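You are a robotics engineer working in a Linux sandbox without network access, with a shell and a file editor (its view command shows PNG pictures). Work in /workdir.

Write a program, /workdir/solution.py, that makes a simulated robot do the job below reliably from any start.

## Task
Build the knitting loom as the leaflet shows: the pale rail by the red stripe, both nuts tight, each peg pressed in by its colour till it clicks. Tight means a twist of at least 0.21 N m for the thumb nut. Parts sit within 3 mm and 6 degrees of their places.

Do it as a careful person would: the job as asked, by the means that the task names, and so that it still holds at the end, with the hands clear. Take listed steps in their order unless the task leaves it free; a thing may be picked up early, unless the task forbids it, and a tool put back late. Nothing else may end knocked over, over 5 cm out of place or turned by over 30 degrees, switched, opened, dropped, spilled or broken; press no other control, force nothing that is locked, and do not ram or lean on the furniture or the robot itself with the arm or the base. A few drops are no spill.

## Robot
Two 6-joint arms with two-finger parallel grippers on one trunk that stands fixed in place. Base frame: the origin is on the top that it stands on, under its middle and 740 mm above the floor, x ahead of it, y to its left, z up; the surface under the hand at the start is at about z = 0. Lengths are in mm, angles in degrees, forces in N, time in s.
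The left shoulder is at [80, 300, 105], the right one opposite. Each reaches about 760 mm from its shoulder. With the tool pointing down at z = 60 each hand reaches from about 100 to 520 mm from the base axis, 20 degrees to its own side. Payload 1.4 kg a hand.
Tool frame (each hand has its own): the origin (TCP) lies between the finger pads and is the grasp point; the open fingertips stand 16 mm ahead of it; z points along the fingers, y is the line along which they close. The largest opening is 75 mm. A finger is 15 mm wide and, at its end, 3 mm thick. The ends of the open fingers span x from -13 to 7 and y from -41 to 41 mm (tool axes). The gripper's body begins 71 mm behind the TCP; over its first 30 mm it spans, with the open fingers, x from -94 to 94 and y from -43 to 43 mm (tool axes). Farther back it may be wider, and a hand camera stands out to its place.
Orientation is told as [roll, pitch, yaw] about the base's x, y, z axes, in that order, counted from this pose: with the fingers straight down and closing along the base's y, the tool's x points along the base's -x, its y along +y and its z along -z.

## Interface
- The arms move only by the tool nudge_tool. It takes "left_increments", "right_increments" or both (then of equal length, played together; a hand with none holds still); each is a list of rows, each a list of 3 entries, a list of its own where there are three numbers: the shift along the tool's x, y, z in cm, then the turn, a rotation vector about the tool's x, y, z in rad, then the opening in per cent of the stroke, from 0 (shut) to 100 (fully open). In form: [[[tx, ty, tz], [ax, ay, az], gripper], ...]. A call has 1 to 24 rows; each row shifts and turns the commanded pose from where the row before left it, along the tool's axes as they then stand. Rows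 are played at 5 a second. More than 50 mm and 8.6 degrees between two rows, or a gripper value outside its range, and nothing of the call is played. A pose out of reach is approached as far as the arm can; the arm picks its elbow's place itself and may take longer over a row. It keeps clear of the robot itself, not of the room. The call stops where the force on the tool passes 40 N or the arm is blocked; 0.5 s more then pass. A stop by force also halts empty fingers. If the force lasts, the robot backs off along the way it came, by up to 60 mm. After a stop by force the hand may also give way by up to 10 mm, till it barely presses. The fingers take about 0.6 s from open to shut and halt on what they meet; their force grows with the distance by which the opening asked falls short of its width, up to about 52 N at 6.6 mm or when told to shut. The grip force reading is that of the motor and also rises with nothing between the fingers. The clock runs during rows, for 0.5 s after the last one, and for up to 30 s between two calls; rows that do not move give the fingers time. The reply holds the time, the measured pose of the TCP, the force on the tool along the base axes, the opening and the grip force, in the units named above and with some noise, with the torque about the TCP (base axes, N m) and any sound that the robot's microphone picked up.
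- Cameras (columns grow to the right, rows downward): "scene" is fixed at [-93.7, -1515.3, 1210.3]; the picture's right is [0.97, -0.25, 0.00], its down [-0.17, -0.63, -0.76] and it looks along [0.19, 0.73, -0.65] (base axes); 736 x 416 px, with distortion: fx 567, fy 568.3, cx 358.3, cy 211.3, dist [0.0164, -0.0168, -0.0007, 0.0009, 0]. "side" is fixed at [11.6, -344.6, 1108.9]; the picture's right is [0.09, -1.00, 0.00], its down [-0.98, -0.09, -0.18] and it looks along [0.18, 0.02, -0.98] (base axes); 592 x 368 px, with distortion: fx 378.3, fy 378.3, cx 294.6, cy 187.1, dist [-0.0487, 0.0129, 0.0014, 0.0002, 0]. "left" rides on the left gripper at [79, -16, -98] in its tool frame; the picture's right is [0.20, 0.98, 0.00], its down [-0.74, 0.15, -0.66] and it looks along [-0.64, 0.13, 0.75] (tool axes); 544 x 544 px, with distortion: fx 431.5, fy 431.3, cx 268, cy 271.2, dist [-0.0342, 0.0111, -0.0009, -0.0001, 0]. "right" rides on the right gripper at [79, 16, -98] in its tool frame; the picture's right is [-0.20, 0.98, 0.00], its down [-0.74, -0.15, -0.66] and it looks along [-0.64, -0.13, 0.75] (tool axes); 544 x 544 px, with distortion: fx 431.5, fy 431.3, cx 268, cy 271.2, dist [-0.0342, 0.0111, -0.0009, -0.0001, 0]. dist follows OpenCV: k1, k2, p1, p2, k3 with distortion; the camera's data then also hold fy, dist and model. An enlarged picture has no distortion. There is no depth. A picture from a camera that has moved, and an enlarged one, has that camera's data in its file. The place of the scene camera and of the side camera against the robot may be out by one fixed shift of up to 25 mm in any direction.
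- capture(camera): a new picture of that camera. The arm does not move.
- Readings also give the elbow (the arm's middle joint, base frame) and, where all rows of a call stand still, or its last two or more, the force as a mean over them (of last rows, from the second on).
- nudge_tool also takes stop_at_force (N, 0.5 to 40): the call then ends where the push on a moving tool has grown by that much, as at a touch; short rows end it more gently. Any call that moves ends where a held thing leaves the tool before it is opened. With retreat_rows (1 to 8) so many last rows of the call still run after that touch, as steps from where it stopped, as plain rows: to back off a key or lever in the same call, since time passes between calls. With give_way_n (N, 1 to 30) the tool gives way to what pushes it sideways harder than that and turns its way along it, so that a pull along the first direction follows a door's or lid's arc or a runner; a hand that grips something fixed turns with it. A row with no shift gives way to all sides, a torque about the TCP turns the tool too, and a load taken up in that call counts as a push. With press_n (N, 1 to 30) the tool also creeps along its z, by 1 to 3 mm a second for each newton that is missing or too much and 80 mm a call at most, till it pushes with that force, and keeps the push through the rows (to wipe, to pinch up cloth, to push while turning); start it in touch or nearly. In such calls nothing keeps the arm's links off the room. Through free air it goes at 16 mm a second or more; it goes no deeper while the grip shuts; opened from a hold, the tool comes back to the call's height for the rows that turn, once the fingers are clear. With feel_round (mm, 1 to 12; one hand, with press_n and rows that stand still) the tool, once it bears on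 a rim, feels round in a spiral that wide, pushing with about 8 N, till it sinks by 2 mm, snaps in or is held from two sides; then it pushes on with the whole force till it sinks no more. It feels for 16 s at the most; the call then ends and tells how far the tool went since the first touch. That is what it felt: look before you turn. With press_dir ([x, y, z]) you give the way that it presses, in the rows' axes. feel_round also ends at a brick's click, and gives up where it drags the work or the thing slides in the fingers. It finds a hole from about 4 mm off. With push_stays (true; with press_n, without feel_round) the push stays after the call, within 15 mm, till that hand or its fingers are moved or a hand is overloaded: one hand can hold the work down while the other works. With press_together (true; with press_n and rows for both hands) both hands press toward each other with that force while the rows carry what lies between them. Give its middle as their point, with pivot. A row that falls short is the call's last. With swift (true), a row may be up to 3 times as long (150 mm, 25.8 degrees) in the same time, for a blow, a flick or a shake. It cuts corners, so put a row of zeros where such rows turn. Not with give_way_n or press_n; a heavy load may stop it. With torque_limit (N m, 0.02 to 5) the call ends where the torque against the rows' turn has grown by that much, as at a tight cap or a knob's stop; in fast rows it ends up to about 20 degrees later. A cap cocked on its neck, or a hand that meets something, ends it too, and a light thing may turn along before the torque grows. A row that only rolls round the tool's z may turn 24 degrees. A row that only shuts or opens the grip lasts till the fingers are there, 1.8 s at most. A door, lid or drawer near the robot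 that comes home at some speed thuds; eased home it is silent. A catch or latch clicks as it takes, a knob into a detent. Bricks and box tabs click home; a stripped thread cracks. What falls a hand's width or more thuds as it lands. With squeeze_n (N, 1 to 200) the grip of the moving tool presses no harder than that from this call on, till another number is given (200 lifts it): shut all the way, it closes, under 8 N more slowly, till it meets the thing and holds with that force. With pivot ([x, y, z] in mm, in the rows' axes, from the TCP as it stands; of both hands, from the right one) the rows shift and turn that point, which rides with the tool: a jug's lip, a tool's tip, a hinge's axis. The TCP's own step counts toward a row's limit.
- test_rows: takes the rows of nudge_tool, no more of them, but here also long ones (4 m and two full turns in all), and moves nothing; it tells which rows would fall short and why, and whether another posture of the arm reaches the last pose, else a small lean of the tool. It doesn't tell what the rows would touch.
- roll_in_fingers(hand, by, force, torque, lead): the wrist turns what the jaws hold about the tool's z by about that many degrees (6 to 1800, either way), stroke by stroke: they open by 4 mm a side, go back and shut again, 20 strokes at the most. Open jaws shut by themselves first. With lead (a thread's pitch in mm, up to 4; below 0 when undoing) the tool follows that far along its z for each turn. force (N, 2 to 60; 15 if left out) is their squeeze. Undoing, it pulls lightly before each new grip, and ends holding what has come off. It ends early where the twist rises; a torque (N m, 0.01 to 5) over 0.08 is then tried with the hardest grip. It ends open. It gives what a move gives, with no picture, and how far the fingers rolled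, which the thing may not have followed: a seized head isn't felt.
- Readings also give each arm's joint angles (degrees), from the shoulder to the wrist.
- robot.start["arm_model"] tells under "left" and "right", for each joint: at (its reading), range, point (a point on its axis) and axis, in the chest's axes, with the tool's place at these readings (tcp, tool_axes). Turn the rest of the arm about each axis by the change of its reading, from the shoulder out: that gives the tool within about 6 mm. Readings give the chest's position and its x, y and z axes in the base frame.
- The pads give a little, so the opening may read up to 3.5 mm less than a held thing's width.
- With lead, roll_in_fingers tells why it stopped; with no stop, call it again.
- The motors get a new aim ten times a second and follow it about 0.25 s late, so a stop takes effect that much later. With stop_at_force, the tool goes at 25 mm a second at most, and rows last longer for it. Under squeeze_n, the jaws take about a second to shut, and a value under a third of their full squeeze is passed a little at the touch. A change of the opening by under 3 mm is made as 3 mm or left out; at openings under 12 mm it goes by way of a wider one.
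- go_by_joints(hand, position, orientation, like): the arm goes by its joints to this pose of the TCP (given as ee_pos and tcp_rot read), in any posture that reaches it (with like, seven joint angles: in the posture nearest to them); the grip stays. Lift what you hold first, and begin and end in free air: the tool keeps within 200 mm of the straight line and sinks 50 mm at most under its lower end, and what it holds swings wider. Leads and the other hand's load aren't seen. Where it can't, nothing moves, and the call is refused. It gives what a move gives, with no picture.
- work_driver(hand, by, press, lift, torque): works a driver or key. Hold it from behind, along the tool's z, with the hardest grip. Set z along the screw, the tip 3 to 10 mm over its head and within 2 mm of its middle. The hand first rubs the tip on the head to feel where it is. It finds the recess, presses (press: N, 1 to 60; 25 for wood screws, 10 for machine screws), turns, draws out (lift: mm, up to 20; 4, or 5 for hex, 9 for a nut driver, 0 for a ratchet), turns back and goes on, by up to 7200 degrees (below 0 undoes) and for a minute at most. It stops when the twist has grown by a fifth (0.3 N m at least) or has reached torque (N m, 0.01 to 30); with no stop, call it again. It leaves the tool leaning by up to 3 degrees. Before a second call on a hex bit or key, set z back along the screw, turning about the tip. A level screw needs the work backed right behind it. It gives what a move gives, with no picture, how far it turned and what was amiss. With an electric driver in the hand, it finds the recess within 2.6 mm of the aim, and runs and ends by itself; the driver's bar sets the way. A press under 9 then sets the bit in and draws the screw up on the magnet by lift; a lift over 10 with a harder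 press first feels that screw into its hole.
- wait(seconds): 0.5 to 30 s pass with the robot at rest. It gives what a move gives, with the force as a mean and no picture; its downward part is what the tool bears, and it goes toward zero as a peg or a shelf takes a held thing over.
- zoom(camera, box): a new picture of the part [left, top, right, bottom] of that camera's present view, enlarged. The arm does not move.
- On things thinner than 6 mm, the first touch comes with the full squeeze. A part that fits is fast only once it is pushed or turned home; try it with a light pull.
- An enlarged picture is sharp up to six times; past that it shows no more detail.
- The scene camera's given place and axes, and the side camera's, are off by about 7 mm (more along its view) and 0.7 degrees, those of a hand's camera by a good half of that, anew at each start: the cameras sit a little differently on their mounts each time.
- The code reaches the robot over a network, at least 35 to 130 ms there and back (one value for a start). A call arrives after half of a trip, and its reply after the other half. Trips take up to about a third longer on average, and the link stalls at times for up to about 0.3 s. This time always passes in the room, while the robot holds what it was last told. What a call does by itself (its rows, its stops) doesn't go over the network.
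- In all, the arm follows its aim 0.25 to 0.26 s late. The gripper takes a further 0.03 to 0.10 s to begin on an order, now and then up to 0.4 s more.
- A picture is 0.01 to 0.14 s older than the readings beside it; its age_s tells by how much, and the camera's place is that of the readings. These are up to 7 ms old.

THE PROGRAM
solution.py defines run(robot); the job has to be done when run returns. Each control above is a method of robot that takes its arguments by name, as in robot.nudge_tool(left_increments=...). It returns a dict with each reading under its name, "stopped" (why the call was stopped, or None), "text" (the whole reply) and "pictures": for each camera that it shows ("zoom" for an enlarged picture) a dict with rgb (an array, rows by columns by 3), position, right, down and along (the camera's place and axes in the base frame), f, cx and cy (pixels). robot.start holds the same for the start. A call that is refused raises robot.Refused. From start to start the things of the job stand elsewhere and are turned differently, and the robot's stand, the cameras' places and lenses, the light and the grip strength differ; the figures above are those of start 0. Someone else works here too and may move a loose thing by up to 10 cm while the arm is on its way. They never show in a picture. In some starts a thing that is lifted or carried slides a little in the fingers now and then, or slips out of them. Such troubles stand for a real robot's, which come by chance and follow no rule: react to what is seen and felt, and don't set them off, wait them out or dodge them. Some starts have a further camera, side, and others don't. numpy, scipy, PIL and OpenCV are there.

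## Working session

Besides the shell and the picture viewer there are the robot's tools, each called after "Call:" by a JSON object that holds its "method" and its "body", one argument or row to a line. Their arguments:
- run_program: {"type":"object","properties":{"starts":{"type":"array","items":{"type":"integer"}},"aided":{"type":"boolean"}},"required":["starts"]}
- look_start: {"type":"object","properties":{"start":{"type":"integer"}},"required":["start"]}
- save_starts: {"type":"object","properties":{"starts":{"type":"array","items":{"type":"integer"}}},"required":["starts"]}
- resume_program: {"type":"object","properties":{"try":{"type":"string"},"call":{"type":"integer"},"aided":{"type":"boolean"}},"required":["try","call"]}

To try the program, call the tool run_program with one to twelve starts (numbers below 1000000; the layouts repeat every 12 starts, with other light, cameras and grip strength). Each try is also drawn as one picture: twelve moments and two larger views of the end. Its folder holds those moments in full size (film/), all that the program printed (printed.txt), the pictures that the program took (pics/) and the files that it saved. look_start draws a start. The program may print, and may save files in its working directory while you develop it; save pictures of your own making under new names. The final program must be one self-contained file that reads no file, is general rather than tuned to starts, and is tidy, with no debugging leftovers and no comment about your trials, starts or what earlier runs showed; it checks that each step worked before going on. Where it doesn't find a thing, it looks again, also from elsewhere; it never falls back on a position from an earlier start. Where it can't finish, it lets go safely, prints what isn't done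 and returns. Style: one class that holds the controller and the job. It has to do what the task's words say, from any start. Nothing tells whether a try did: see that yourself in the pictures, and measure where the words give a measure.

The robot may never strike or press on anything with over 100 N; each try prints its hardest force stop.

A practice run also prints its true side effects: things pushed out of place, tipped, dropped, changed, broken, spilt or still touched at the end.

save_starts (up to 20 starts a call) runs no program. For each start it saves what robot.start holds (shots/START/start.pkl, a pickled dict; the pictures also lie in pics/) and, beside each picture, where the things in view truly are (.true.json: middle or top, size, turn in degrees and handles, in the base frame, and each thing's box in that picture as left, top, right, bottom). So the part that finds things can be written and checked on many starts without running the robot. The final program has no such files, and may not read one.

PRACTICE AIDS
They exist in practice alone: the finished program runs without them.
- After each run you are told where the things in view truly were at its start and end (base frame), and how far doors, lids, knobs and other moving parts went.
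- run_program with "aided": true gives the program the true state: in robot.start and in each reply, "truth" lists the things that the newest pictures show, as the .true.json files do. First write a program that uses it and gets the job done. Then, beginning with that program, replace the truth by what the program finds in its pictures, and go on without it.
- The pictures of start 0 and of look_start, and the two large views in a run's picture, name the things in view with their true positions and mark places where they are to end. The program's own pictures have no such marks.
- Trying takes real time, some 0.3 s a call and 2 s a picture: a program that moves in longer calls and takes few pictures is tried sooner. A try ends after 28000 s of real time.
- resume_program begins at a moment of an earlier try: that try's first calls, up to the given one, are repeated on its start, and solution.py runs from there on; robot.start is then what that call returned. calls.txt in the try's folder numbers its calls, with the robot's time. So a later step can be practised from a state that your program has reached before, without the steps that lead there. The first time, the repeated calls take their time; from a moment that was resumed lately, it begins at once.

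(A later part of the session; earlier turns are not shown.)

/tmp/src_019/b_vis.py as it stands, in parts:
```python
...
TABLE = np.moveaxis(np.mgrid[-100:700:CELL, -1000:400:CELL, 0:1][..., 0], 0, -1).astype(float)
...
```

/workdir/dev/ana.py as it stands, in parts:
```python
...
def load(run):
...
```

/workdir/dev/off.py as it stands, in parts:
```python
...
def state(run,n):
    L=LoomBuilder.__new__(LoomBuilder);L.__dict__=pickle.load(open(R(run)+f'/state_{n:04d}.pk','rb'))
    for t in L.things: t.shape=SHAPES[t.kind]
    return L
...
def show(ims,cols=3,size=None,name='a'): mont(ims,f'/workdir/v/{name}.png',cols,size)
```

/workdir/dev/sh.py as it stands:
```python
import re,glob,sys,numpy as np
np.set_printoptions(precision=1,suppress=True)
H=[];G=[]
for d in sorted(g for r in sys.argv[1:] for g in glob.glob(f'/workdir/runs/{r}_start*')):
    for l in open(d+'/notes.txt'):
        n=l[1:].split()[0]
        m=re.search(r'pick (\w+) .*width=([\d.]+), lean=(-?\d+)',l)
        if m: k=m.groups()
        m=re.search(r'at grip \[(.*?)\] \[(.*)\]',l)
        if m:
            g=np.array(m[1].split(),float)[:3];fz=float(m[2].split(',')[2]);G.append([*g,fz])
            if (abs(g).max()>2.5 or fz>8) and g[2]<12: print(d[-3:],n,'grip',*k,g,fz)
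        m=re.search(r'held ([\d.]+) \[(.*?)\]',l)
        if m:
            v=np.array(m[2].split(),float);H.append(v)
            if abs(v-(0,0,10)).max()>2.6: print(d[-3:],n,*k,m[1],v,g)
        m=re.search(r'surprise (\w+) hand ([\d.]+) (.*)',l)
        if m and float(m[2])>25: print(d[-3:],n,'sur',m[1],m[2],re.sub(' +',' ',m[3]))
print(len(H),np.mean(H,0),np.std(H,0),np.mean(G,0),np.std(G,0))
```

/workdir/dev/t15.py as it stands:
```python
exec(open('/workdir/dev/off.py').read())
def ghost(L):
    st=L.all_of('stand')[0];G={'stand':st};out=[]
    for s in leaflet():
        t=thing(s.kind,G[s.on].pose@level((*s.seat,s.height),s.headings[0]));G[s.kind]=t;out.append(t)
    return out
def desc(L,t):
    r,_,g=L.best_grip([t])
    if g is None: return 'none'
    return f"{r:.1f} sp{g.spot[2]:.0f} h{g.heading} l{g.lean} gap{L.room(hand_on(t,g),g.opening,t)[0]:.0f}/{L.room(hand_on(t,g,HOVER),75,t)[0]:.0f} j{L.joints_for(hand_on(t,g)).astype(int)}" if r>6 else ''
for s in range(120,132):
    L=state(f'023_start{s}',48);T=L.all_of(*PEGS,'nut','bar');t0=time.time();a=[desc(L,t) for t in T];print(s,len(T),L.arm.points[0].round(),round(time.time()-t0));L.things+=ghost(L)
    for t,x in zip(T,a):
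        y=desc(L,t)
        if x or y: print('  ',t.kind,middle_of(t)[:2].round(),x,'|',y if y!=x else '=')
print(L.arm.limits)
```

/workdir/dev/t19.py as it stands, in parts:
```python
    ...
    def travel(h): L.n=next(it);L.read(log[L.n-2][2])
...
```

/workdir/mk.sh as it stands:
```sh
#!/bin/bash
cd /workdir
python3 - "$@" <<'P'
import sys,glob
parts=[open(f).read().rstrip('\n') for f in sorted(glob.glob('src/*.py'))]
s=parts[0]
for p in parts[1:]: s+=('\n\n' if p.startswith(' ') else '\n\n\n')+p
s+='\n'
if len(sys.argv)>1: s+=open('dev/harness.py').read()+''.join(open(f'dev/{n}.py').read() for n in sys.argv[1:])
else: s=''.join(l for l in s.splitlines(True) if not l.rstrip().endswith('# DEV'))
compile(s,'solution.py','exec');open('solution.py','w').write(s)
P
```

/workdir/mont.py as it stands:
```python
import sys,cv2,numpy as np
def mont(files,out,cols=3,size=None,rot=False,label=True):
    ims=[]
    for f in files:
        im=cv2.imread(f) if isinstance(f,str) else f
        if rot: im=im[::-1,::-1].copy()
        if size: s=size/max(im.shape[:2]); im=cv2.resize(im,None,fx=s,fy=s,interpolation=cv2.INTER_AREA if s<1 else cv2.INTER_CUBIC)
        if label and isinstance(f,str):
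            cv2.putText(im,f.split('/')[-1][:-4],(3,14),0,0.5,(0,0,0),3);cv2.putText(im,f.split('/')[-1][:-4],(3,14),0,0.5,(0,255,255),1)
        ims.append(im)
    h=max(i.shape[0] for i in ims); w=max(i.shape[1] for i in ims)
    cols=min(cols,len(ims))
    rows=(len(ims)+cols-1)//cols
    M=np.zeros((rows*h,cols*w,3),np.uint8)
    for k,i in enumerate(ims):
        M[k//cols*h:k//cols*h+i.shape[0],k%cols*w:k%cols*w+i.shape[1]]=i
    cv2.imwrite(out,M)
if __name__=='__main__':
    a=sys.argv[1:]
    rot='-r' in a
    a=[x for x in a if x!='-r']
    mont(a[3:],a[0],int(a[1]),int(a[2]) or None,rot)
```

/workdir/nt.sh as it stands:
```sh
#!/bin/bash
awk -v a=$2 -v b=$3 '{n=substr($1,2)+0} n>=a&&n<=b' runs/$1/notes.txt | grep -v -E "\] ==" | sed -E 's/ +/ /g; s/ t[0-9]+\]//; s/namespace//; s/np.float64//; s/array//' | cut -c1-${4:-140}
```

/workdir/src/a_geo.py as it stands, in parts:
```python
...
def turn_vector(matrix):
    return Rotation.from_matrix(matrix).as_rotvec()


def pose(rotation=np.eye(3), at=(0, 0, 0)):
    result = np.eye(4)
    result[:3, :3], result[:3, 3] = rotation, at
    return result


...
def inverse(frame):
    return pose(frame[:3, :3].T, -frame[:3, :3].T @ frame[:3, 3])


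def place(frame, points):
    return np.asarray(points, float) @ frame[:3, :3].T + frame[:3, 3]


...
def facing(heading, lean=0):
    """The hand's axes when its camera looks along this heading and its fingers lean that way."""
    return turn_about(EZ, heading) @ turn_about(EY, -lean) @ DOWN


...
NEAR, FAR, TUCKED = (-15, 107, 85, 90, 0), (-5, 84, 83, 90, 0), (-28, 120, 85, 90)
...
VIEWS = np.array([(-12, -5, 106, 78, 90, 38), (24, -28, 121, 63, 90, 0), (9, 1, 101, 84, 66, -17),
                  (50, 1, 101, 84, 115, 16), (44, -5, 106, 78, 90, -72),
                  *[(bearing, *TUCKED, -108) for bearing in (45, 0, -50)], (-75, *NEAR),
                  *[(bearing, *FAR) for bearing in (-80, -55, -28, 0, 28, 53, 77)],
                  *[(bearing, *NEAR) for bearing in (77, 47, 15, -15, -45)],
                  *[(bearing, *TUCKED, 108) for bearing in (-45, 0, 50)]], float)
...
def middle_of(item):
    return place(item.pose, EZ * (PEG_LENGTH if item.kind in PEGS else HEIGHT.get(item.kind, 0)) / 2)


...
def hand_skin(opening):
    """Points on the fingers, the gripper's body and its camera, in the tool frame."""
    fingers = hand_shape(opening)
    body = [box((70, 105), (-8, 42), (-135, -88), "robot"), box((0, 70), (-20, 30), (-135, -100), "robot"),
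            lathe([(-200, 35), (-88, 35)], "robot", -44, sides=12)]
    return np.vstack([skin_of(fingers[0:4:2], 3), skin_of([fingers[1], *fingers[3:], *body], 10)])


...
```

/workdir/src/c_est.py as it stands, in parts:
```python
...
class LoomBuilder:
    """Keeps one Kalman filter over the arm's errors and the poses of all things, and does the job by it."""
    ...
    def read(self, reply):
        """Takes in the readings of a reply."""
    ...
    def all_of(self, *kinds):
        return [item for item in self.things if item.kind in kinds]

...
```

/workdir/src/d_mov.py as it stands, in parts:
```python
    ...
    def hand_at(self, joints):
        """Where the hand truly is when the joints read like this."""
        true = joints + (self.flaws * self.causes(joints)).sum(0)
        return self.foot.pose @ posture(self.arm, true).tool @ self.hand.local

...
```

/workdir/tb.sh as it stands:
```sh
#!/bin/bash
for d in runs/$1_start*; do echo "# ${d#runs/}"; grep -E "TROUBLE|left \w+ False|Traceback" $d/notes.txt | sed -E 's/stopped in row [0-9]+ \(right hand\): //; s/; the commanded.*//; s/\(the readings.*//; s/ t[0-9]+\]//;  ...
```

View /workdir/start0/pics/000_side.png

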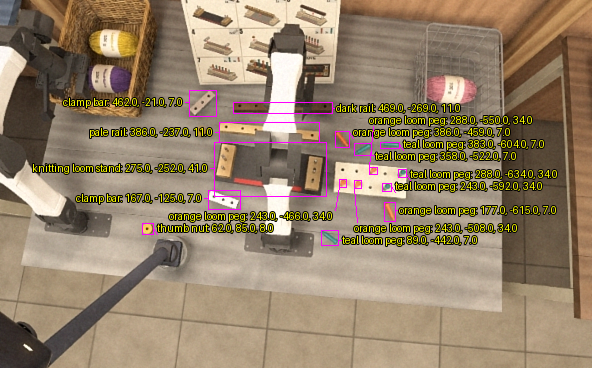

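```bash
cd /workdir && ./tb.sh 023 | cut -c1-900; cat dev/off.py; cat dev/st.py; cat dev/tr.py; ls runs/023_start123 | grep -v -E "^(ov_|state_)"; ls runs/023_start123/film
```

```text
# 023_start120
245 the left thumb nut doesn't show on its stud x1; 646 left orange False True x22; 1127 the force on the tool passed its limit at 40 N x1; 1128 the arm was blocked x1; 1133 the force on the tool passed its limit at 40 N x1; 1137 the force on the tool passed its limit at 46 N x1
# 023_start121
223 the left thumb nut doesn't show on its stud x11; 306 a pose is out of reach x3
# 023_start122
193 the left thumb nut doesn't show on its stud x11; 246 a pose is out of reach x3
# 023_start123
912 a pose is out of reach x3
# 023_start124
645 left orange False True x22; 1097 a pose is out of reach x3
# 023_start125
954 left orange False True x21; 1429 a pose is out of reach x3
# 023_start126
222 the left thumb nut doesn't show on its stud x4; 705 left orange False True x21; 1130 a pose is out of reach x3
# 023_start127
768 left orange False True x21; 1206 a pose is out of reach x3
# 023_start128
261 the left thumb nut doesn't show on its stud x2; 363 the held thing left the tool x1; 958 the force on the tool passed its limit at 65 N x1; 962 the force on the tool passed its limit at 74 N x1; 966 the force on the tool passed its limit at 49 N x1; 970 the force on the tool passed its limit at 51 N x1; 974 the force on the tool passed its limit at 48 N x1; 978 the force on the tool passed its limit at 64 N x1; 982 the force on the tool passed its limit at 40 N x1; 986 the force on the tool passed its limit at 48 N x1; 990 the force on the tool passed its limit at 59 N x1; 994 the force on the tool passed its limit at 80 N x1; 998 the force on the tool passed its limit at 63 N x1; 1002 the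 force on the tool passed its limit at 49 N x1; 1005 a pose is out of reach x3
# 023_start129
190 the left thumb nut doesn't show on its stud x11; 243 a pose is out of reach x3
# 023_start130
344 the held thing left the tool x1; 574 the held part doesn't show in the fingers x1; 603 left orange False False x1; 613 a orange part was not where it had been x1; 678 left orange False False x1; 732 a orange part was not where it had been x1; 761 the held part doesn't show in the fingers x1; 793 left orange False False x1; 820 a orange part was not where it had been x1; 848 the held part doesn't show in the fingers x1; 981 a orange part was not where it had been x1; 1046 left orange False True x19; 1443 a pose is out of reach x3
# 023_start131
195 the fingers missed a nut part x12; 355 a pose is out of reach x3
import os
os.environ['OMP_NUM_THREADS']='1';os.environ['OPENBLAS_NUM_THREADS']='1'
import sys,time,pickle,glob,json
sys.path.insert(0,'/workdir')
from mont import mont
exec(''.join(open(f).read()+'\n' for f in sorted(glob.glob('/workdir/src/*.py'))))
os.makedirs('/tmp/off',exist_ok=True);os.chdir('/tmp/off')
exec(open('/workdir/dev/harness.py').read())
cv2.setNumThreads(1)
def R(run): return glob.glob(f'/workdir/runs/{run}')[0]
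def loadlog(run):
    log=pickle.load(open(R(run)+'/log.pkl','rb'))
    files=sorted([f for f in glob.glob(R(run)+'/pics/*.png') if not os.path.basename(f).startswith('000_')],key=lambda f:int(os.path.basename(f).split('_')[0]));i=0
    for n,k,r in log:
        for p in r['pictures'].values(): p['file']=files[i] if i<len(files) else None;i+=1
    return log
def state(run,n):
    L=LoomBuilder.__new__(LoomBuilder);L.__dict__=pickle.load(open(R(run)+f'/state_{n:04d}.pk','rb'))
    for t in L.things: t.shape=SHAPES[t.kind]
    return L
def viewat(L,log,n,read=True):
    p=dict(list(log[n-1][2]['pictures'].values())[0]);p['rgb']=cv2.imread(p['file'])[...,::-1].copy()
    w=developed(p,L.grey);w.reply=[r for _,_,r in log[:n] if 'right_ee_pos' in r][-1]
    if read: L.read(w.reply)
    w.camera=L.camera.pose;return w
def show(ims,cols=3,size=None,name='a'): mont(ims,f'/workdir/v/{name}.png',cols,size)
import re,glob,sys,collections,numpy as np
np.set_printoptions(precision=2,suppress=True)
A=collections.defaultdict(list);F=collections.defaultdict(list)
for d in sorted(g for r in sys.argv[1:] for g in glob.glob(f'/workdir/runs/{r}_start*')):
    L=[l for l in open(d+'/notes.txt') if 'surprise' not in l];fm=0
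    for i,l in enumerate(L[:-1]):
        if 'STEP' in l: step=l.split('STEP ')[1].strip();key=('peg '+step.split()[-2]) if 'peg' in step else step.split()[-1]
        m=re.search(r'\] in (\w+) \[(.*)\] (\S+)',l)
        if m and not(re.search(r'\] in ',L[i+1]) and int(L[i+1][1:].split()[0])==int(l[1:].split()[0])+1):
            v=np.array(m[2].split(),float);e={'rail':30,'bar':26}.get(key,12);A[key].append([*v[:3],v[2]<e-2]);fm=0
        if ' press ' in l: fm=max(fm,float(l.split()[-1]))
        if 'snap' in l: F[d[-3:]].append(round(fm))
for k,v in A.items():
    v=np.array(v);g=v[:,3]>0;print(k,g.sum(),'of',len(v),'in',v[g,:2].mean(0),v[g,:2].std(0),'missed',v[~g,:3].round(1).tolist()[:14])
print(dict(F))
import sys,pickle
run,a,b,word=sys.argv[1],int(sys.argv[2]),int(sys.argv[3]),sys.argv[4]
off=int(sys.argv[5]) if len(sys.argv)>5 else 0
log=pickle.load(open(f'/workdir/runs/{run}/log.pkl','rb'));last=None
for i,(n,k,r) in enumerate(log,1+off):
    if a<=i<=b and r.get('truth'):
        T=[(t['name'][:4],*[int(x) for x in t['centre']],int(t['yaw']),t['tilt']) for t in r['truth'] if any(w in t['name'] for w in word.split(',')) and ('peg' not in t['name'] or t['centre'][2]>40 or 'all' in word)]
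        if T!=last: print(i,T)
        last=T
calls.txt
film
film.png
log.pkl
notes.txt
ov
pics
printed.txt
solution.py
00_0s.png
01_39s.png
02_106s.png
03_152s.png
04_213s.png
05_295s.png
06_406s.png
07_563s.png
08_776s.png
09_907s.png
10_1060s.png
11_1227s.png
```

```bash
cd /workdir && for d in runs/023_start*; do echo "# $d"; grep -E "\] in nut|\] nut |STEP.*nut" $d/notes.txt | awk '/in nut/{print; f=1; next} /STEP/{next} f{print; f=0}' | sed -E 's/ +/ /g; s/ t[0-9]+\]//' | cut -c1-70; done 2>&1 | head -90; ./nt.sh 023_start131 180 200 420; grep -l test_rows runs/*/calls.txt | head
```

```text
# runs/023_start120
[204 in nut [-0.21 0.11 10.55 -0.13 0.23] 6.8
[208 nut True [-130.22 -0.58 77.27] [ 1.93 -2.22 1.83 -0.35 -0.69 -1.0
[335 in nut [-0.11 -0.55 10.11 0.32 -0.03] -1.2
[336 in nut [-0.52 -0.72 7.98 0.42 -0.03] -0.7
[340 nut True [129.54 -0.14 76.83] [ 0.2 -2.34 1.96 -0.69 -0.21 -1.71]
# runs/023_start121
[218 in nut [-0.58 -0.7 9.22 0.04 -0.01] 0.8
[219 in nut [-1.16 -0.41 6.33 0.14 -0.01] 2.9
[223 nut None [-130. -0. 75.01] [ 0.36 -2.26 -1.09 -0.69 -0.16 -1.28]
# runs/023_start122
[189 in nut [ 0.96 0.52 10.95 -0.14 -0.08] 6.0
[193 nut False [-130. -0. 80.94] [-0.19 -1.7 0.13 -0.4 0.06 -1.18]
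# runs/023_start123
[207 in nut [ 0.82 0.06 11.34 -0.08 0.02] 7.7
[211 nut True [-130.11 -0.41 77.59] [ 1.56 -3.84 1.92 -0.56 -0.34 -1.3
[326 in nut [-0.5 1.34 11.13 -0.48 0.01] 9.7
[330 nut True [129.86 -0.05 77.59] [ 2.23 -0.23 0.05 -0.48 0.11 -1.02]
# runs/023_start124
[184 in nut [ 0.08 -0.94 10.8 -0.16 0.24] 0.1
[185 in nut [-0.03 -0.41 8.28 -0.15 0.15] -0.1
[189 nut True [-130.33 -0.61 76.43] [ 1.37 -2.17 -0.61 -0.43 -0.25 -1.
[314 in nut [ 0.53 0.23 10.64 0.03 -0.13] 8.8
[318 nut True [129.59 -0.29 77.48] [ 0.71 -1.13 0.32 -0.35 -0.08 -1.07
# runs/023_start125
[219 in nut [ 0.46 0.18 10.66 -0.09 0.02] 3.3
[220 in nut [ 0.83 -0.03 10.26 -0.09 0.02] 10.7
[224 nut True [-130.38 -0.6 77.19] [ 0.52 -2.39 -1.09 -0.71 0.08 -1.63
[332 in nut [-1.26 0.34 7.75 0.1 -0.06] 0.0
[333 in nut [-1.47 0.24 6.33 0.11 0.04] 2.6
[337 nut True [129.36 -0.05 76.62] [-0.28 -1.6 -1.58 -0.49 -0.16 -0.97
# runs/023_start126
[187 in nut [-0.04 -0.01 10.95 0.14 0.19] 7.3
[191 nut True [-130.38 -0.49 77.31] [ 0.89 -1.14 3.06 -0.44 -0.29 -1.2
[328 in nut [-0.14 -0.34 11.06 -0.12 0.17] 6.1
[332 nut True [129.81 -0.17 77.79] [ 0.7 -0.41 2.97 0.01 -0.43 -1.54]
# runs/023_start127
[207 in nut [ 0.27 -0.07 10.81 0.05 0.04] 7.9
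[211 nut True [-130.31 -0.5 76.87] [ 2.22 -1.14 1.01 -0.38 -0.38 -1.05
[357 in nut [ 1.32 -0.3 10.9 -0.15 -0.03] 8.0
[361 nut True [129.57 -0.14 77.64] [ 0.78 -0.04 0.21 -0.34 -0.32 -1.42
# runs/023_start128
[214 in nut [-0.89 -1.32 10.93 -0.06 0.21] 3.6
[215 in nut [-0.26 -1.47 10.49 -0.15 0.41] 10.2
[219 nut True [-130.14 -0.62 76.88] [ 2.49 -2.81 -0.85 -0.73 -0.54 -1.
[394 in nut [-0.95 -0.31 9.63 -0.01 0.01] 2.3
[395 in nut [-1.5 -0.18 8.01 0.18 0.01] 4.7
[399 nut True [129.71 -0.25 76.89] [ 3.37 -3.15 1.13 -0.83 -0.55 -0.81
# runs/023_start129
[186 in nut [ 0.55 0.64 10.72 -0.25 -0.19] 9.6
[190 nut False [-130. -0.01 80.71] [-1.87 -0.93 -1.33 -0.1 0.36 -0.88]
# runs/023_start130
[225 in nut [ 0.07 0.04 9.95 -0.07 0.08] 1.4
[226 in nut [-0.61 -0.72 7.71 0.03 0.17] 0.3
[230 nut True [-130.14 -0.67 76.69] [ 3.1 -2.36 -1.16 -0.93 -0.57 -1.3
[371 in nut [-1.05 -0.22 10.72 0.06 -0.02] 3.6
[372 in nut [-1.06 -0.21 6.51 0.16 -0.03] 0.1
[376 nut True [129.44 -0.5 76.81] [ 3.02 -1.64 -0.5 -0.24 -0.57 -1.3 ]
# runs/023_start131
[180 in bar [ 0.68 -0.39 20.79 0.1 0.13] -0.6
[181 down [ 0.4 -0.76 -0.56 0.2 0.12] 5.7
[185 left bar True True [ 0.45 -0.65 0.09 0.07 0. -0.24]
[185 STEP left thumb nut
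[185 pick nut [ 57.99 143.04 7.49] (spot=([ 0., 0., 12.]), heading=20, width=29.5, lean=0, opening=43.5, direct=True, cost=(0.0))
[189 !! nudge_tool ["right hand out of reach, approached as far as the arm can: row 2 (row 2: the arm would meet the robot's body; short by 10.0 mm and 0.0 degrees)"]
[194 !! nudge_tool ["right hand out of reach, approached as far as the arm can: row 1 (row 1: the arm would meet the robot's body; short by 3.0 mm and 0.0 degrees)"]
[194 at grip [-0.62 0.16 13.07 -0.01 0.08 0.07] [0.6, 1.4, 1.4]
[195 TROUBLE the fingers missed a nut part
[198 pick nut [ 58.05 143.05 7.48] (spot=([ 0., 0., 12.]), heading=20, width=29.5, lean=0, opening=43.5, direct=True, cost=(0.0))
```

```bash
cd /workdir && time python3 dev/t15.py 2>&1 | cut -c1-200
```

```text
120 14 [  60. -300.   64.] 2
   teal [ 357. -608.] 6.2 sp20 h0 l28 gap7/30 j[-40  24  98  31 111  46] | =
121 14 [  60. -300.   64.] 2
   orange [ 339. -478.] 6.1 sp28 h90 l0 gap6/30 j[-29  26  97  59  90 -22] | =
122 14 [  60. -300.   64.] 1
123 14 [  60. -300.   64.] 2
   teal [ 441. -593.] 8.0 sp20 h0 l28 gap7/30 j[-35  31  91  31 100  13] | =
124 14 [  60. -300.   64.] 2
   orange [ 142. -387.] 6.1 sp28 h270 l0 gap6/21 j[-58 -21 147  57  92  37] | =
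   teal [ 353. -692.] 6.8 sp20 h180 l-28 gap7/29 j[-68  51  65  65  64  94] | =
125 13 [  60. -300.   64.] 1
126 13 [  60. -300.   64.] 1
127 13 [  60. -300.   64.] 2
   orange [ 400. -448.] 6.5 sp28 h270 l0 gap8/30 j[-29  28  94  60  92  70] | =
   teal [ 444. -505.] 8.2 sp20 h0 l0 gap8/30 j[-31  45  66  71  92  49] | =
128 14 [  60. -300.   64.] 2
   orange [ 137. -274.] 9.4 sp51 h0 l-28 gap3/26 j[ 20   8 132  62  90  -2] | 132.9 sp34 h0 l-28 gap-10/-5 j[ 20   5 136  61  90  -3]
129 14 [  60. -300.   64.] 3
   orange [ 131. -338.] 8.0 sp51 h0 l-28 gap4/20 j[-58   5 136  61  81  14] | 8.0 sp51 h0 l-28 gap4/17 j[-58   5 136  61  81  14]
   teal [ 323. -727.] 7.2 sp20 h180 l28 gap7/30 j[-54  45  65  47 111  48] | =
   teal [ 301. -605.] 23.5 sp20 h0 l42 gap-0/18 j[-39  14 117  20 125  51] | =
130 14 [  60. -300.   64.] 3
   teal [ 311. -401.] 7.0 sp28 h90 l0 gap4/30 j[-18  14 113  50  88 -23] | =
131 14 [  60. -300.   64.] 2
   teal [ 415. -506.] 6.4 sp51 h180 l28 gap8/30 j[-21  24  98  43 116  62] | =
[[-148.  -88.    2.  -88.    2. -118.]
 [ 173.  118.  175.   88.  178.  118.]]
real	0m54.606s
user	0m54.456s
sys	0m0.064s
```

```bash
cd /workdir && cat > dev/x8.py <<'E'
def main(robot):
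    L = LoomBuilder(robot)
    def test(*hands):
        rows, sent = [], L.sent
        for c in hands:
            step, sent = inverse(sent) @ c, c
            rows.append([(step[:3, 3] / 10).tolist(), turn_vector(step[:3, :3]).tolist(), 60])
        return robot._r.test_rows(right_increments=rows)
    L.travel(L.hand_at(np.array((70, *NEAR), float)))
    r = test(pose(facing(20), (58, 143, 80)), pose(facing(20), (58, 143, 20)))
    print({k: v for k, v in r.items()})
    r = test(pose(facing(20), (258, 0, 80)), pose(facing(20), (258, 0, 20)))
    print({k: v for k, v in r.items()})
    import re
    def short(r):
        m = re.findall(r'short by ([\d.]+) mm', r['text'])
        return (('B' if 'body' in r['text'] else 'r') + str(int(float(m[-1])))) if m else '.'
    for lean in (0, 15, -15, 28, 42):
        print(lean, ' '.join(f"{short(test(pose(facing(h, lean), (58, 143, 90)), pose(facing(h, lean), (58, 143, 18)))):>4}" for h in range(-20, 201, 20)))
    for y in range(180, -181, -40):
        print(f'{y:5}', ' '.join(f"{short(test(pose(facing(90), (x, y, 90)), pose(facing(90), (x, y, 18)))):>4}" for x in range(0, 161, 20)))
E
./mk.sh x8; python3 - <<'E'
import json,glob
for s in range(12):
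    f=glob.glob(f'/workdir/shots/{s}/pics/*.true.json');N={}
    for g in f:
        for t in (lambda d:d if isinstance(d,list) else d.get('things',d))(json.load(open(g))):
            if 'nut' in t['name']: N[tuple(t.get('centre') or t.get('middle'))]=1
    print(s,list(N))
E
```

```text
0 [(62.0, 85.0, 8.0)]
1 [(249.0, 236.0, 8.0)]
2 [(285.0, 22.0, 8.0)]
3 [(244.0, 74.0, 8.0)]
4 [(149.0, 85.0, 8.0)]
5 [(306.0, 103.0, 8.0)]
6 [(130.0, 27.0, 8.0)]
7 [(270.0, 52.0, 8.0)]
8 [(163.0, 126.0, 8.0)]
9 [(121.0, 47.0, 8.0)]
10 [(163.0, 180.0, 8.0)]
11 [(64.0, 140.0, 8.0)]
```

Call:
{"method": "run_program", "body": {
  "starts": [131],
  "aided": true
}}

```text
start 131: the program ran to its end; ended at 25 s after 153 calls; force stops 0; side effects: none; picture: runs/024_start131/film.png
truly, at the start (base frame, mm): knitting loom stand middle [280.0, -150.0, 41.0], turned -90.0 degrees; pale rail middle [408.0, -187.0, 11.0], turned -88.0 degrees; dark rail middle [473.0, -135.0, 11.0], turned 93.0 degrees; clamp bar middle [169.0, 82.0, 7.0], turned -165.0 degrees; clamp bar middle [346.0, 85.0, 7.0], turned 86.0 degrees; orange loom peg middle [132.0, -185.0, 7.0], turned 85.0 degrees; teal loom peg middle [411.0, -403.0, 7.0], turned 83.0 degrees; orange loom peg middle [158.0, -372.0, 7.0], turned -4.0 degrees; teal loom peg middle [288.0, -492.0, 34.0], turned 90.0 degrees; orange loom peg middle [262.0, -596.0, 7.0], turned -85.0 degrees; teal loom peg middle [87.0, -422.0, 7.0], turned 162.0 degrees; orange loom peg middle [344.0, -336.0, 7.0], turned 138.0 degrees; teal loom peg middle [422.0, -508.0, 7.0], turned -89.0 degrees; orange loom peg middle [288.0, -450.0, 34.0], turned 90.0 degrees; teal loom peg middle [96.0, -499.0, 7.0], turned -90.0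 degrees; thumb nut middle [64.0, 140.0, 8.0], turned -83.0 degrees
truly, at the end (base frame, mm): knitting loom stand middle [280.0, -150.0, 41.0], turned -90.0 degrees; pale rail middle [408.0, -187.0, 11.0], turned -88.0 degrees; dark rail middle [473.0, -135.0, 11.0], turned 93.0 degrees; clamp bar middle [169.0, 82.0, 7.0], turned -165.0 degrees; clamp bar middle [346.0, 85.0, 7.0], turned 86.0 degrees; orange loom peg middle [132.0, -185.0, 7.0], turned 85.0 degrees; teal loom peg middle [411.0, -403.0, 7.0], turned 83.0 degrees; orange loom peg middle [158.0, -372.0, 7.0], turned -4.0 degrees; teal loom peg middle [288.0, -492.0, 34.0], turned 90.0 degrees; orange loom peg middle [262.0, -596.0, 7.0], turned -85.0 degrees; teal loom peg middle [87.0, -422.0, 7.0], turned 162.0 degrees; orange loom peg middle [344.0, -336.0, 7.0], turned 138.0 degrees; teal loom peg middle [422.0, -508.0, 7.0], turned -89.0 degrees; orange loom peg middle [288.0, -450.0, 34.0], turned 90.0 degrees; teal loom peg middle [96.0, -499.0, 7.0], turned -90.0 degrees; thumb nut middle [64.0, 140.0, 8.0], turned -83.0 degrees
r', 'centre': [346.0, 85.0, 7.0], 'size': [26.0, 88.0, 14.0], 'yaw': 86.0, 'tilt': 0, 'foot_top_z': [0.0, 14.0]}, {'name': 'orange loom peg', 'centre': [132.0, -185.0, 7.0], 'size': [16.0, 16.0, 56.0], 'yaw': 85.0, 'tilt': 87, 'foot_top_z': [-2.0, 16.0]}, {'name': 'teal loom peg', 'centre': [411.0, -403.0, 7.0], 'size': [16.0, 16.0, 56.0], 'yaw': 83.0, 'tilt': 87, 'foot_top_z': [-2.0, 16.0]}, {'name': 'orange loom peg', 'centre': [158.0, -372.0, 7.0], 'size': [16.0, 16.0, 56.0], 'yaw': -4.0, 'tilt': 87, 'foot_top_z': [-4.0, 17.0]}, {'name': 'teal loom peg', 'centre': [288.0, -492.0, 34.0], 'size': [16.0, 16.0, 56.0], 'yaw': 90.0, 'tilt': 0, 'foot_top_z': [6.0, 62.0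]}, {'name': 'orange loom peg', 'centre': [262.0, -596.0, 7.0], 'size': [16.0, 16.0, 56.0], 'yaw': -85.0, 'tilt': 87, 'foot_top_z': [-4.0, 17.0]}, {'name': 'teal loom peg', 'centre': [87.0, -422.0, 7.0], 'size': [16.0, 16.0, 56.0], 'yaw': 162.0, 'tilt': 87, 'foot_top_z': [-2.0, 16.0]}, {'name': 'orange loom peg', 'centre': [344.0, -336.0, 7.0], 'size': [16.0, 16.0, 56.0], 'yaw': 138.0, 'tilt': 87, 'foot_top_z': [-2.0, 16.0]}, {'name': 'teal loom peg', 'centre': [422.0, -508.0, 7.0], 'size': [16.0, 16.0, 56.0], 'yaw': -89.0, 'tilt': 87, 'foot_top_z': [-2.0, 16.0]}, {'name': 'orange loom peg', 'centre': [288.0, -450.0, 34.0], 'size': [16.0, 16.0, 56.0], 'yaw': 90.0, 'tilt': 0, 'foot_top_z': [6.0, 62.0]}, {'name': 'teal loom peg', 'centre': [96.0, -499.0, 7.0], 'size': [16.0, 16.0, 56.0], 'yaw': -90.0, 'tilt': 87, 'foot_top_z': [-2.0, 16.0]}, {'name': 'thumb nut', 'centre': [64.0, 140.0, 8.0], 'size': [30.0, 30.0, 15.0], 'yaw': -83.0, 'tilt': 0, 'foot_top_z': [0.0, 15.0]}], 'pictures': {}}
0  B33  B43  B46   r5  r17  r23  r23  r18   r8  B48  B43 B152
15 B150 B137 B118  B96  B61   B6    .  B14  B34  B46  B43   r7
-15  B24  B43  r53  r96 r116 r124 r125 r119 r102  r64  B43 B180
28 B155 B140 B122 B101  B70  B61    .    .  B27  B48  B47  r44
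42 B155 B140 B120  B98  B72  B30  B15    .    .  B48   r7  r69
  180  r74  r72  r69  r70  r69  r71  r72  r77  r81
  140 B148  r23  r21  r19  r19  r22  r24  r26  r33
  100 B131 B108    .    .    .    .    .    .    .
   60 B108  B90  B72  B13    .    .    .    .    .
   20  B88  B70  B60  B42  B51  B12    .    .    .
  -20  B75  B56  B36  B19  B60  B17    .    .    .
  -60  B63  B46  B29   B8  B48   B6    .    .    .
 -100  B49  B34  B19   B5  B38    .    .    .    .
 -140  B10  B37    .  B17  B26   B6    .    .    .
 -180  B21  B57  B50  B67  B70  B63  B52  B27    .
```

```bash
cd /workdir && head -2 runs/024_start131/printed.txt | sed -E "s/'truth'.*//" | cut -c1-900; cat runs/023_start*/notes.txt | grep '!!' | sed -E 's/^\[[0-9]+ t[0-9]+\] //; s/[0-9.]+/N/g' | sort | uniq -c | sort -rn | cut -c1-330; python3 - <<'E'
exec(open('/workdir/dev/off.py').read())
for s in range(120,132):
    L=state(f'023_start{s}',48);print(s,[middle_of(t)[:2].round().tolist() for t in L.all_of('nut','bar')], L.all_of('stand')[0].pose[:2,3].round())
for v in VIEWS[[0,1,5,8,9,19]]: print(v,L.hand_at(v)[:3,3])
E
```

```text
{'stopped': None, 'text': "right hand would fall short: row 2 (row 2: the arm would meet the robot's body; short by 45.0 mm and 0.0 degrees; no clear posture reaches the last pose from here; it does with the tool turned by [28.0, 10.0, 0.0] degrees about the base axes)", 'right hand would fall short': "row 2 (row 2: the arm would meet the robot's body; short by 45.0 mm and 0.0 degrees; no clear posture reaches the last pose from here; it does with the tool turned by [28.0, 10.0, 0.0] degrees about the base axes)", 
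{'stopped': None, 'text': 'every row is in reach', 'every row is in reach': '', 
     59 !! nudge_tool ['heard: snap']
     25 !! nudge_tool ["right hand out of reach, approached as far as the arm can: row N (row N: the arm would meet the robot's body; short by N mm and N degrees)"]
     14 !! nudge_tool ['stopped in row N (right hand): the force on the tool passed its limit at N N (the readings are from after the stop); the commanded pose is now the measured one']
      2 !! nudge_tool ['stopped in row N (right hand): the held thing left the tool; the commanded pose is now the measured one']
      1 !! nudge_tool ['stopped in row N (right hand): the arm was blocked; the commanded pose is now the measured one']
      1 !! nudge_tool ['heard: pop']
      1 !! nudge_tool ['heard: pop', 'stopped in row N (right hand): the force on the tool passed its limit at N N (the readings are from after the stop); the commanded pose is now the measured one']
120 [[349.0, -36.0], [444.0, -28.0], [146.0, -127.0], [44.0, 84.0]] [ 253. -255.]
121 [[274.0, 15.0], [357.0, 71.0], [99.0, -40.0], [264.0, 235.0]] [ 256. -219.]
122 [[273.0, 17.0], [188.0, 26.0], [127.0, -140.0], [338.0, 41.0]] [ 265. -255.]
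123 [[290.0, -22.0], [244.0, 80.0], [403.0, -4.0], [143.0, -71.0]] [ 270. -246.]
124 [[289.0, 25.0], [119.0, -101.0], [155.0, 88.0], [231.0, 165.0]] [ 290. -231.]
125 [[207.0, -19.0], [296.0, 112.0], [201.0, 127.0]] [ 264. -249.]
126 [[285.0, -27.0], [290.0, 67.0], [136.0, -127.0], [136.0, 23.0]] [ 271. -256.]
127 [[280.0, 57.0], [195.0, -38.0], [484.0, 98.0]] [ 273. -261.]
128 [[371.0, 53.0], [247.0, 16.0], [143.0, 128.0], [258.0, 172.0]] [ 262. -199.]
129 [[361.0, 4.0], [231.0, -15.0], [270.0, 70.0], [104.0, 47.0]] [ 249. -254.]
130 [[347.0, 83.0], [111.0, -130.0], [240.0, 230.0], [159.0, 177.0]] [ 272. -155.]
131 [[341.0, 87.0], [392.0, 145.0], [164.0, 85.0], [58.0, 143.0]] [ 274. -148.]
[-12.  -5. 106.  78.  90.  38.] [ 274.12 -315.98  141.18]
[ 24. -28. 121.  63.  90.   0.] [ 234.61 -218.61  147.4 ]
[  45.  -28.  120.   85.   90. -108.] [ 202.7  -214.84  150.62]
[-75. -15. 107.  85.  90.   0.] [ 101.66 -456.49  168.49]
[-80.  -5.  84.  83.  90.   0.] [ 102.61 -549.1   228.09]
[-15. -15. 107.  85.  90.   0.] [ 214.65 -339.85  170.59]
```

```bash
cd /workdir && ./nt.sh 023_start128 356 372 170; python3 dev/tr.py 023_start128 355 375 nut; ./nt.sh 023_start130 336 352 170; python3 dev/tr.py 023_start130 336 352 nut; python3 dev/sh.py 023 | cut -c1-170 | head -40; grep -h twists runs/023_start12[0345]/notes.txt | sed -E 's/ +/ /g' | cut -c1-190 | head -20
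```

```text
[361 at grip [-0.47 0.31 -1.3 0.01 -0.13 0.29] [1.2, -0.7, 1.3]
[363 !! nudge_tool ['stopped in row 3 (right hand): the held thing left the tool; the commanded pose is now the measured one']
[363 TROUBLE stopped in row 3 (right hand): the held thing left the tool; the commanded pose is now the measured one
[368 pick nut [181.65 71.59 7.5 ] (spot=([ 0., 0., 12.]), heading=40, width=29.5, lean=0, opening=43.5, direct=True, cost=(0.0))
355 [('thum', 281, -70, 77, 170, 0)]
[340 at grip [ 0.02 -0.72 0.6 -0.25 -0.19 0.4 ] [-3.0, -7.6, -1.1]
[343 held 28.3 [ 0.73 -0.62 12.72] [-0.68 -0. -0.74]
[343 put down [176.2 64.29 22.17]
[344 !! nudge_tool ['stopped in row 6 (right hand): the held thing left the tool; the commanded pose is now the measured one']
[344 TROUBLE stopped in row 6 (right hand): the held thing left the tool; the commanded pose is now the measured one
[349 pick nut [192.16 125.59 7.5 ] (spot=([ 0., 0., 12.]), heading=0, width=29.5, lean=0, opening=43.5, direct=True, cost=(0.0))
336 [('thum', 280, -20, 77, -95, 0)]
124 59 pale 26 0 25.8 [-0.5 -0.2  7.3] [ 0.1 -0.6 -1.2]
125 152 grip bar 26 28 [ 1.1 -2.8 -1.1] 0.3
125 453 grip teal 16 8 [-2.8 -0.5  0.5] 2.0
125 720 grip teal 16 0 [0.1 0.1 3. ] 2.1
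125 837 grip teal 12.5 15 [-0.4  2.7 -0.1] 2.5
128 198 grip nut 29.5 0 [-0.3  0.8  5.6] 1.9
128 201 nut 29.5 0 28.7 [ 0.2 -0.4 14.8] [-0.3  0.8  5.6]
129 116 sur bar 85.93 187 0.88 [-0.57 0.12 -1.5 -0.02 -0.59 -0.04]
129 145 bar 26 0 25.2 [ 2.9 -0.1 11.5] [ 1.2 -0.1  1.8]
130 117 sur bar 91.82 185 0.76 [-1.08 0.33 -1. -0.21 -0.02 -0.15]
130 343 nut 29.5 42 28.3 [ 0.7 -0.6 12.7] [ 0.  -0.7  0.6]
130 644 sur orange 26.93 86 0.66 [-3.77 -1.21 0.87 -0.88 1.27 0.68]
159 [ 0.1 -0.   9.7] [0.8 0.3 0.9] [-0.5  0.   0.7  2. ] [0.7 0.8 2.8 0.9]
[267 t379] twists 0.1 [ 0. 0. -0.04 -0.01 0. 0. 0.01 0.02 -0.03 -0.05 0. -0.02 -0.01 -0.05 -0.06 0.01 -0.04]
[288 t402] twists 0.1 [ 0. 0. -0.04 -0.01 0.01 0.01 -0.02 -0.02 -0.03 -0.02 -0.01 0. -0.01 -0.04 0. -0.02 -0.05]
[309 t426] twists 0.1 [ 0. 0. -0.04 -0.01 0.01 -0.05 -0.03 0.01 -0.01 -0.02 0. 0. 0.04 0.17 0.23 0.33 0.34]
[402 t574] twists 0.06 [ 0. 0. 0.02 0.07 0.04 0.01 0.05 0.02 0.05 0. 0.02 0.04 0.03 0.04 0.04 0.01 -0.01 0.01]
[417 t592] twists 0.06 [0. 0. 0.06 0.1 0.18 0.26 0.26 0.32 0.31 0.39 0.32]
[276 t398] twists 0.08 [ 0. 0. -0.02 -0.04 -0.06 -0.04 -0.04 -0.03 -0.02 -0.02 -0.04 -0.01 -0.01 -0.02 0. -0.03 -0.01]
[299 t424] twists 0.08 [ 0. 0. -0.08 -0.01 -0.04 -0.02 -0.01 -0.07 -0.01 -0.02 -0.02 -0.04 0.01 0.08 0.19 0.29 0.26 0.33 0.35]
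[400 t590] twists 0.07 [ 0. 0. -0.04 -0.01 -0.03 0.01 0.05 -0.03 0.01 0.02 -0.01 0.01 -0.01 0.01 -0.01 0.01 0.04 -0.03]
[423 t616] twists 0.07 [ 0. 0. -0.01 -0.03 -0.01 -0.03 -0.01 -0.04 -0.01 -0.03 -0.01 0.01 0.02 0.11 0.22 0.28 0.27 0.33 0.36]
[247 t351] twists 0.06 [ 0. 0. 0.01 -0.01 0.04 -0.03 0. 0. 0.03 0.01 0. -0.01 0.01 0.02 -0.04 0.04 0. 0. ]
[271 t377] twists 0.06 [ 0. 0. 0.01 -0.04 0.02 -0.02 0. -0.02 -0.01 0. 0.01 0.01 0.02 0.03 0.05 0.13 0.25 0.29 0.33 0.39]
[375 t531] twists 0.08 [ 0. 0. 0. 0.01 -0.03 0. -0.03 -0.03 -0.04 -0.01 -0.03 -0.01 -0.02 0.02 0.01 -0.02 -0.03]
[397 t556] twists 0.08 [ 0. 0. -0.01 -0.05 -0.04 -0.02 0.01 -0.03 -0.01 -0.01 -0.02 0.02 0.13 0.21 0.29 0.27 0.36 0.33]
[285 t442] twists 0.07 [ 0. 0. 0.03 0.01 -0.01 0. -0.02 -0.01 -0.03 0.01 0.05 0.04 0. 0.06 0.06 0.01 0. -0.02]
[307 t467] twists 0.07 [ 0. 0. -0.04 -0.01 0.01 -0.01 -0.02 0. -0.01 0.04 0.02 0.04 0.04 0.1 0.21 0.21 0.34 0.32]
[400 t621] twists 0.08 [ 0. 0. -0.01 -0.02 0.01 0. -0.01 -0.02 0.01 0.04 0.01 0.02 0. 0.02 0.04 0.01 0.01 0.02]
[422 t647] twists 0.08 [ 0. 0. -0.03 -0.01 0.01 -0.03 -0.01 -0.02 0.03 0. -0.01 0.02 -0.02 -0.02 0. 0.05 0.17 0.16]
[430 t659] twists 0.08 [0. 0. 0.35 0.35]
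[440 t672] twists 0.08 [0. 0. 0.2 0.4 0.43]
```

```bash
cd /workdir && cat > dev/top.py <<'E'
exec(open('/workdir/dev/off.py').read())
COL={'stand':(60,60,60),'holder':(230,230,230),'pale':(140,200,230),'dark':(30,60,110),'bar':(170,170,170),'nut':(30,190,220),'orange':(0,120,255),'teal':(150,160,0),'robot':(0,0,0)}
def top(L,hands=(),c=(280,-270),S=0.55,size=(640,340)):
    im=np.full((size[1],size[0],3),190,np.uint8)
    px=lambda P:np.c_[size[0]/2-(P[:,1]-c[1])*S,size[1]/2-(P[:,0]-c[0])*S]
    for u in px(TABLE[L.clutter<=0]): cv2.circle(im,tuple(int(x) for x in u),2,(200,150,200),-1)
    for t in [L.fixtures]+L.things:
        for p in t.shape:
            cv2.fillConvexPoly(im,cv2.convexHull(px(place(t.pose,p.points)).astype(np.int32)),(0,0,200) if p.stuff=='red' else COL[t.kind] if p.middle[2]<200 or p.radius>190 else (175,175,175))
    for h,o in hands:
        for u in px(place(h,hand_skin(round(o)))): cv2.circle(im,tuple(int(x) for x in u),0,(255,0,0),-1)
    return im
if __name__=='__main__' and len(sys.argv)>1:
    show([top(state(r,int(sys.argv[1]))) for r in sys.argv[2:]],2)
E
python3 dev/top.py 48 023_start{120,124,128,129,130,131}
```

```text
(no output)
```

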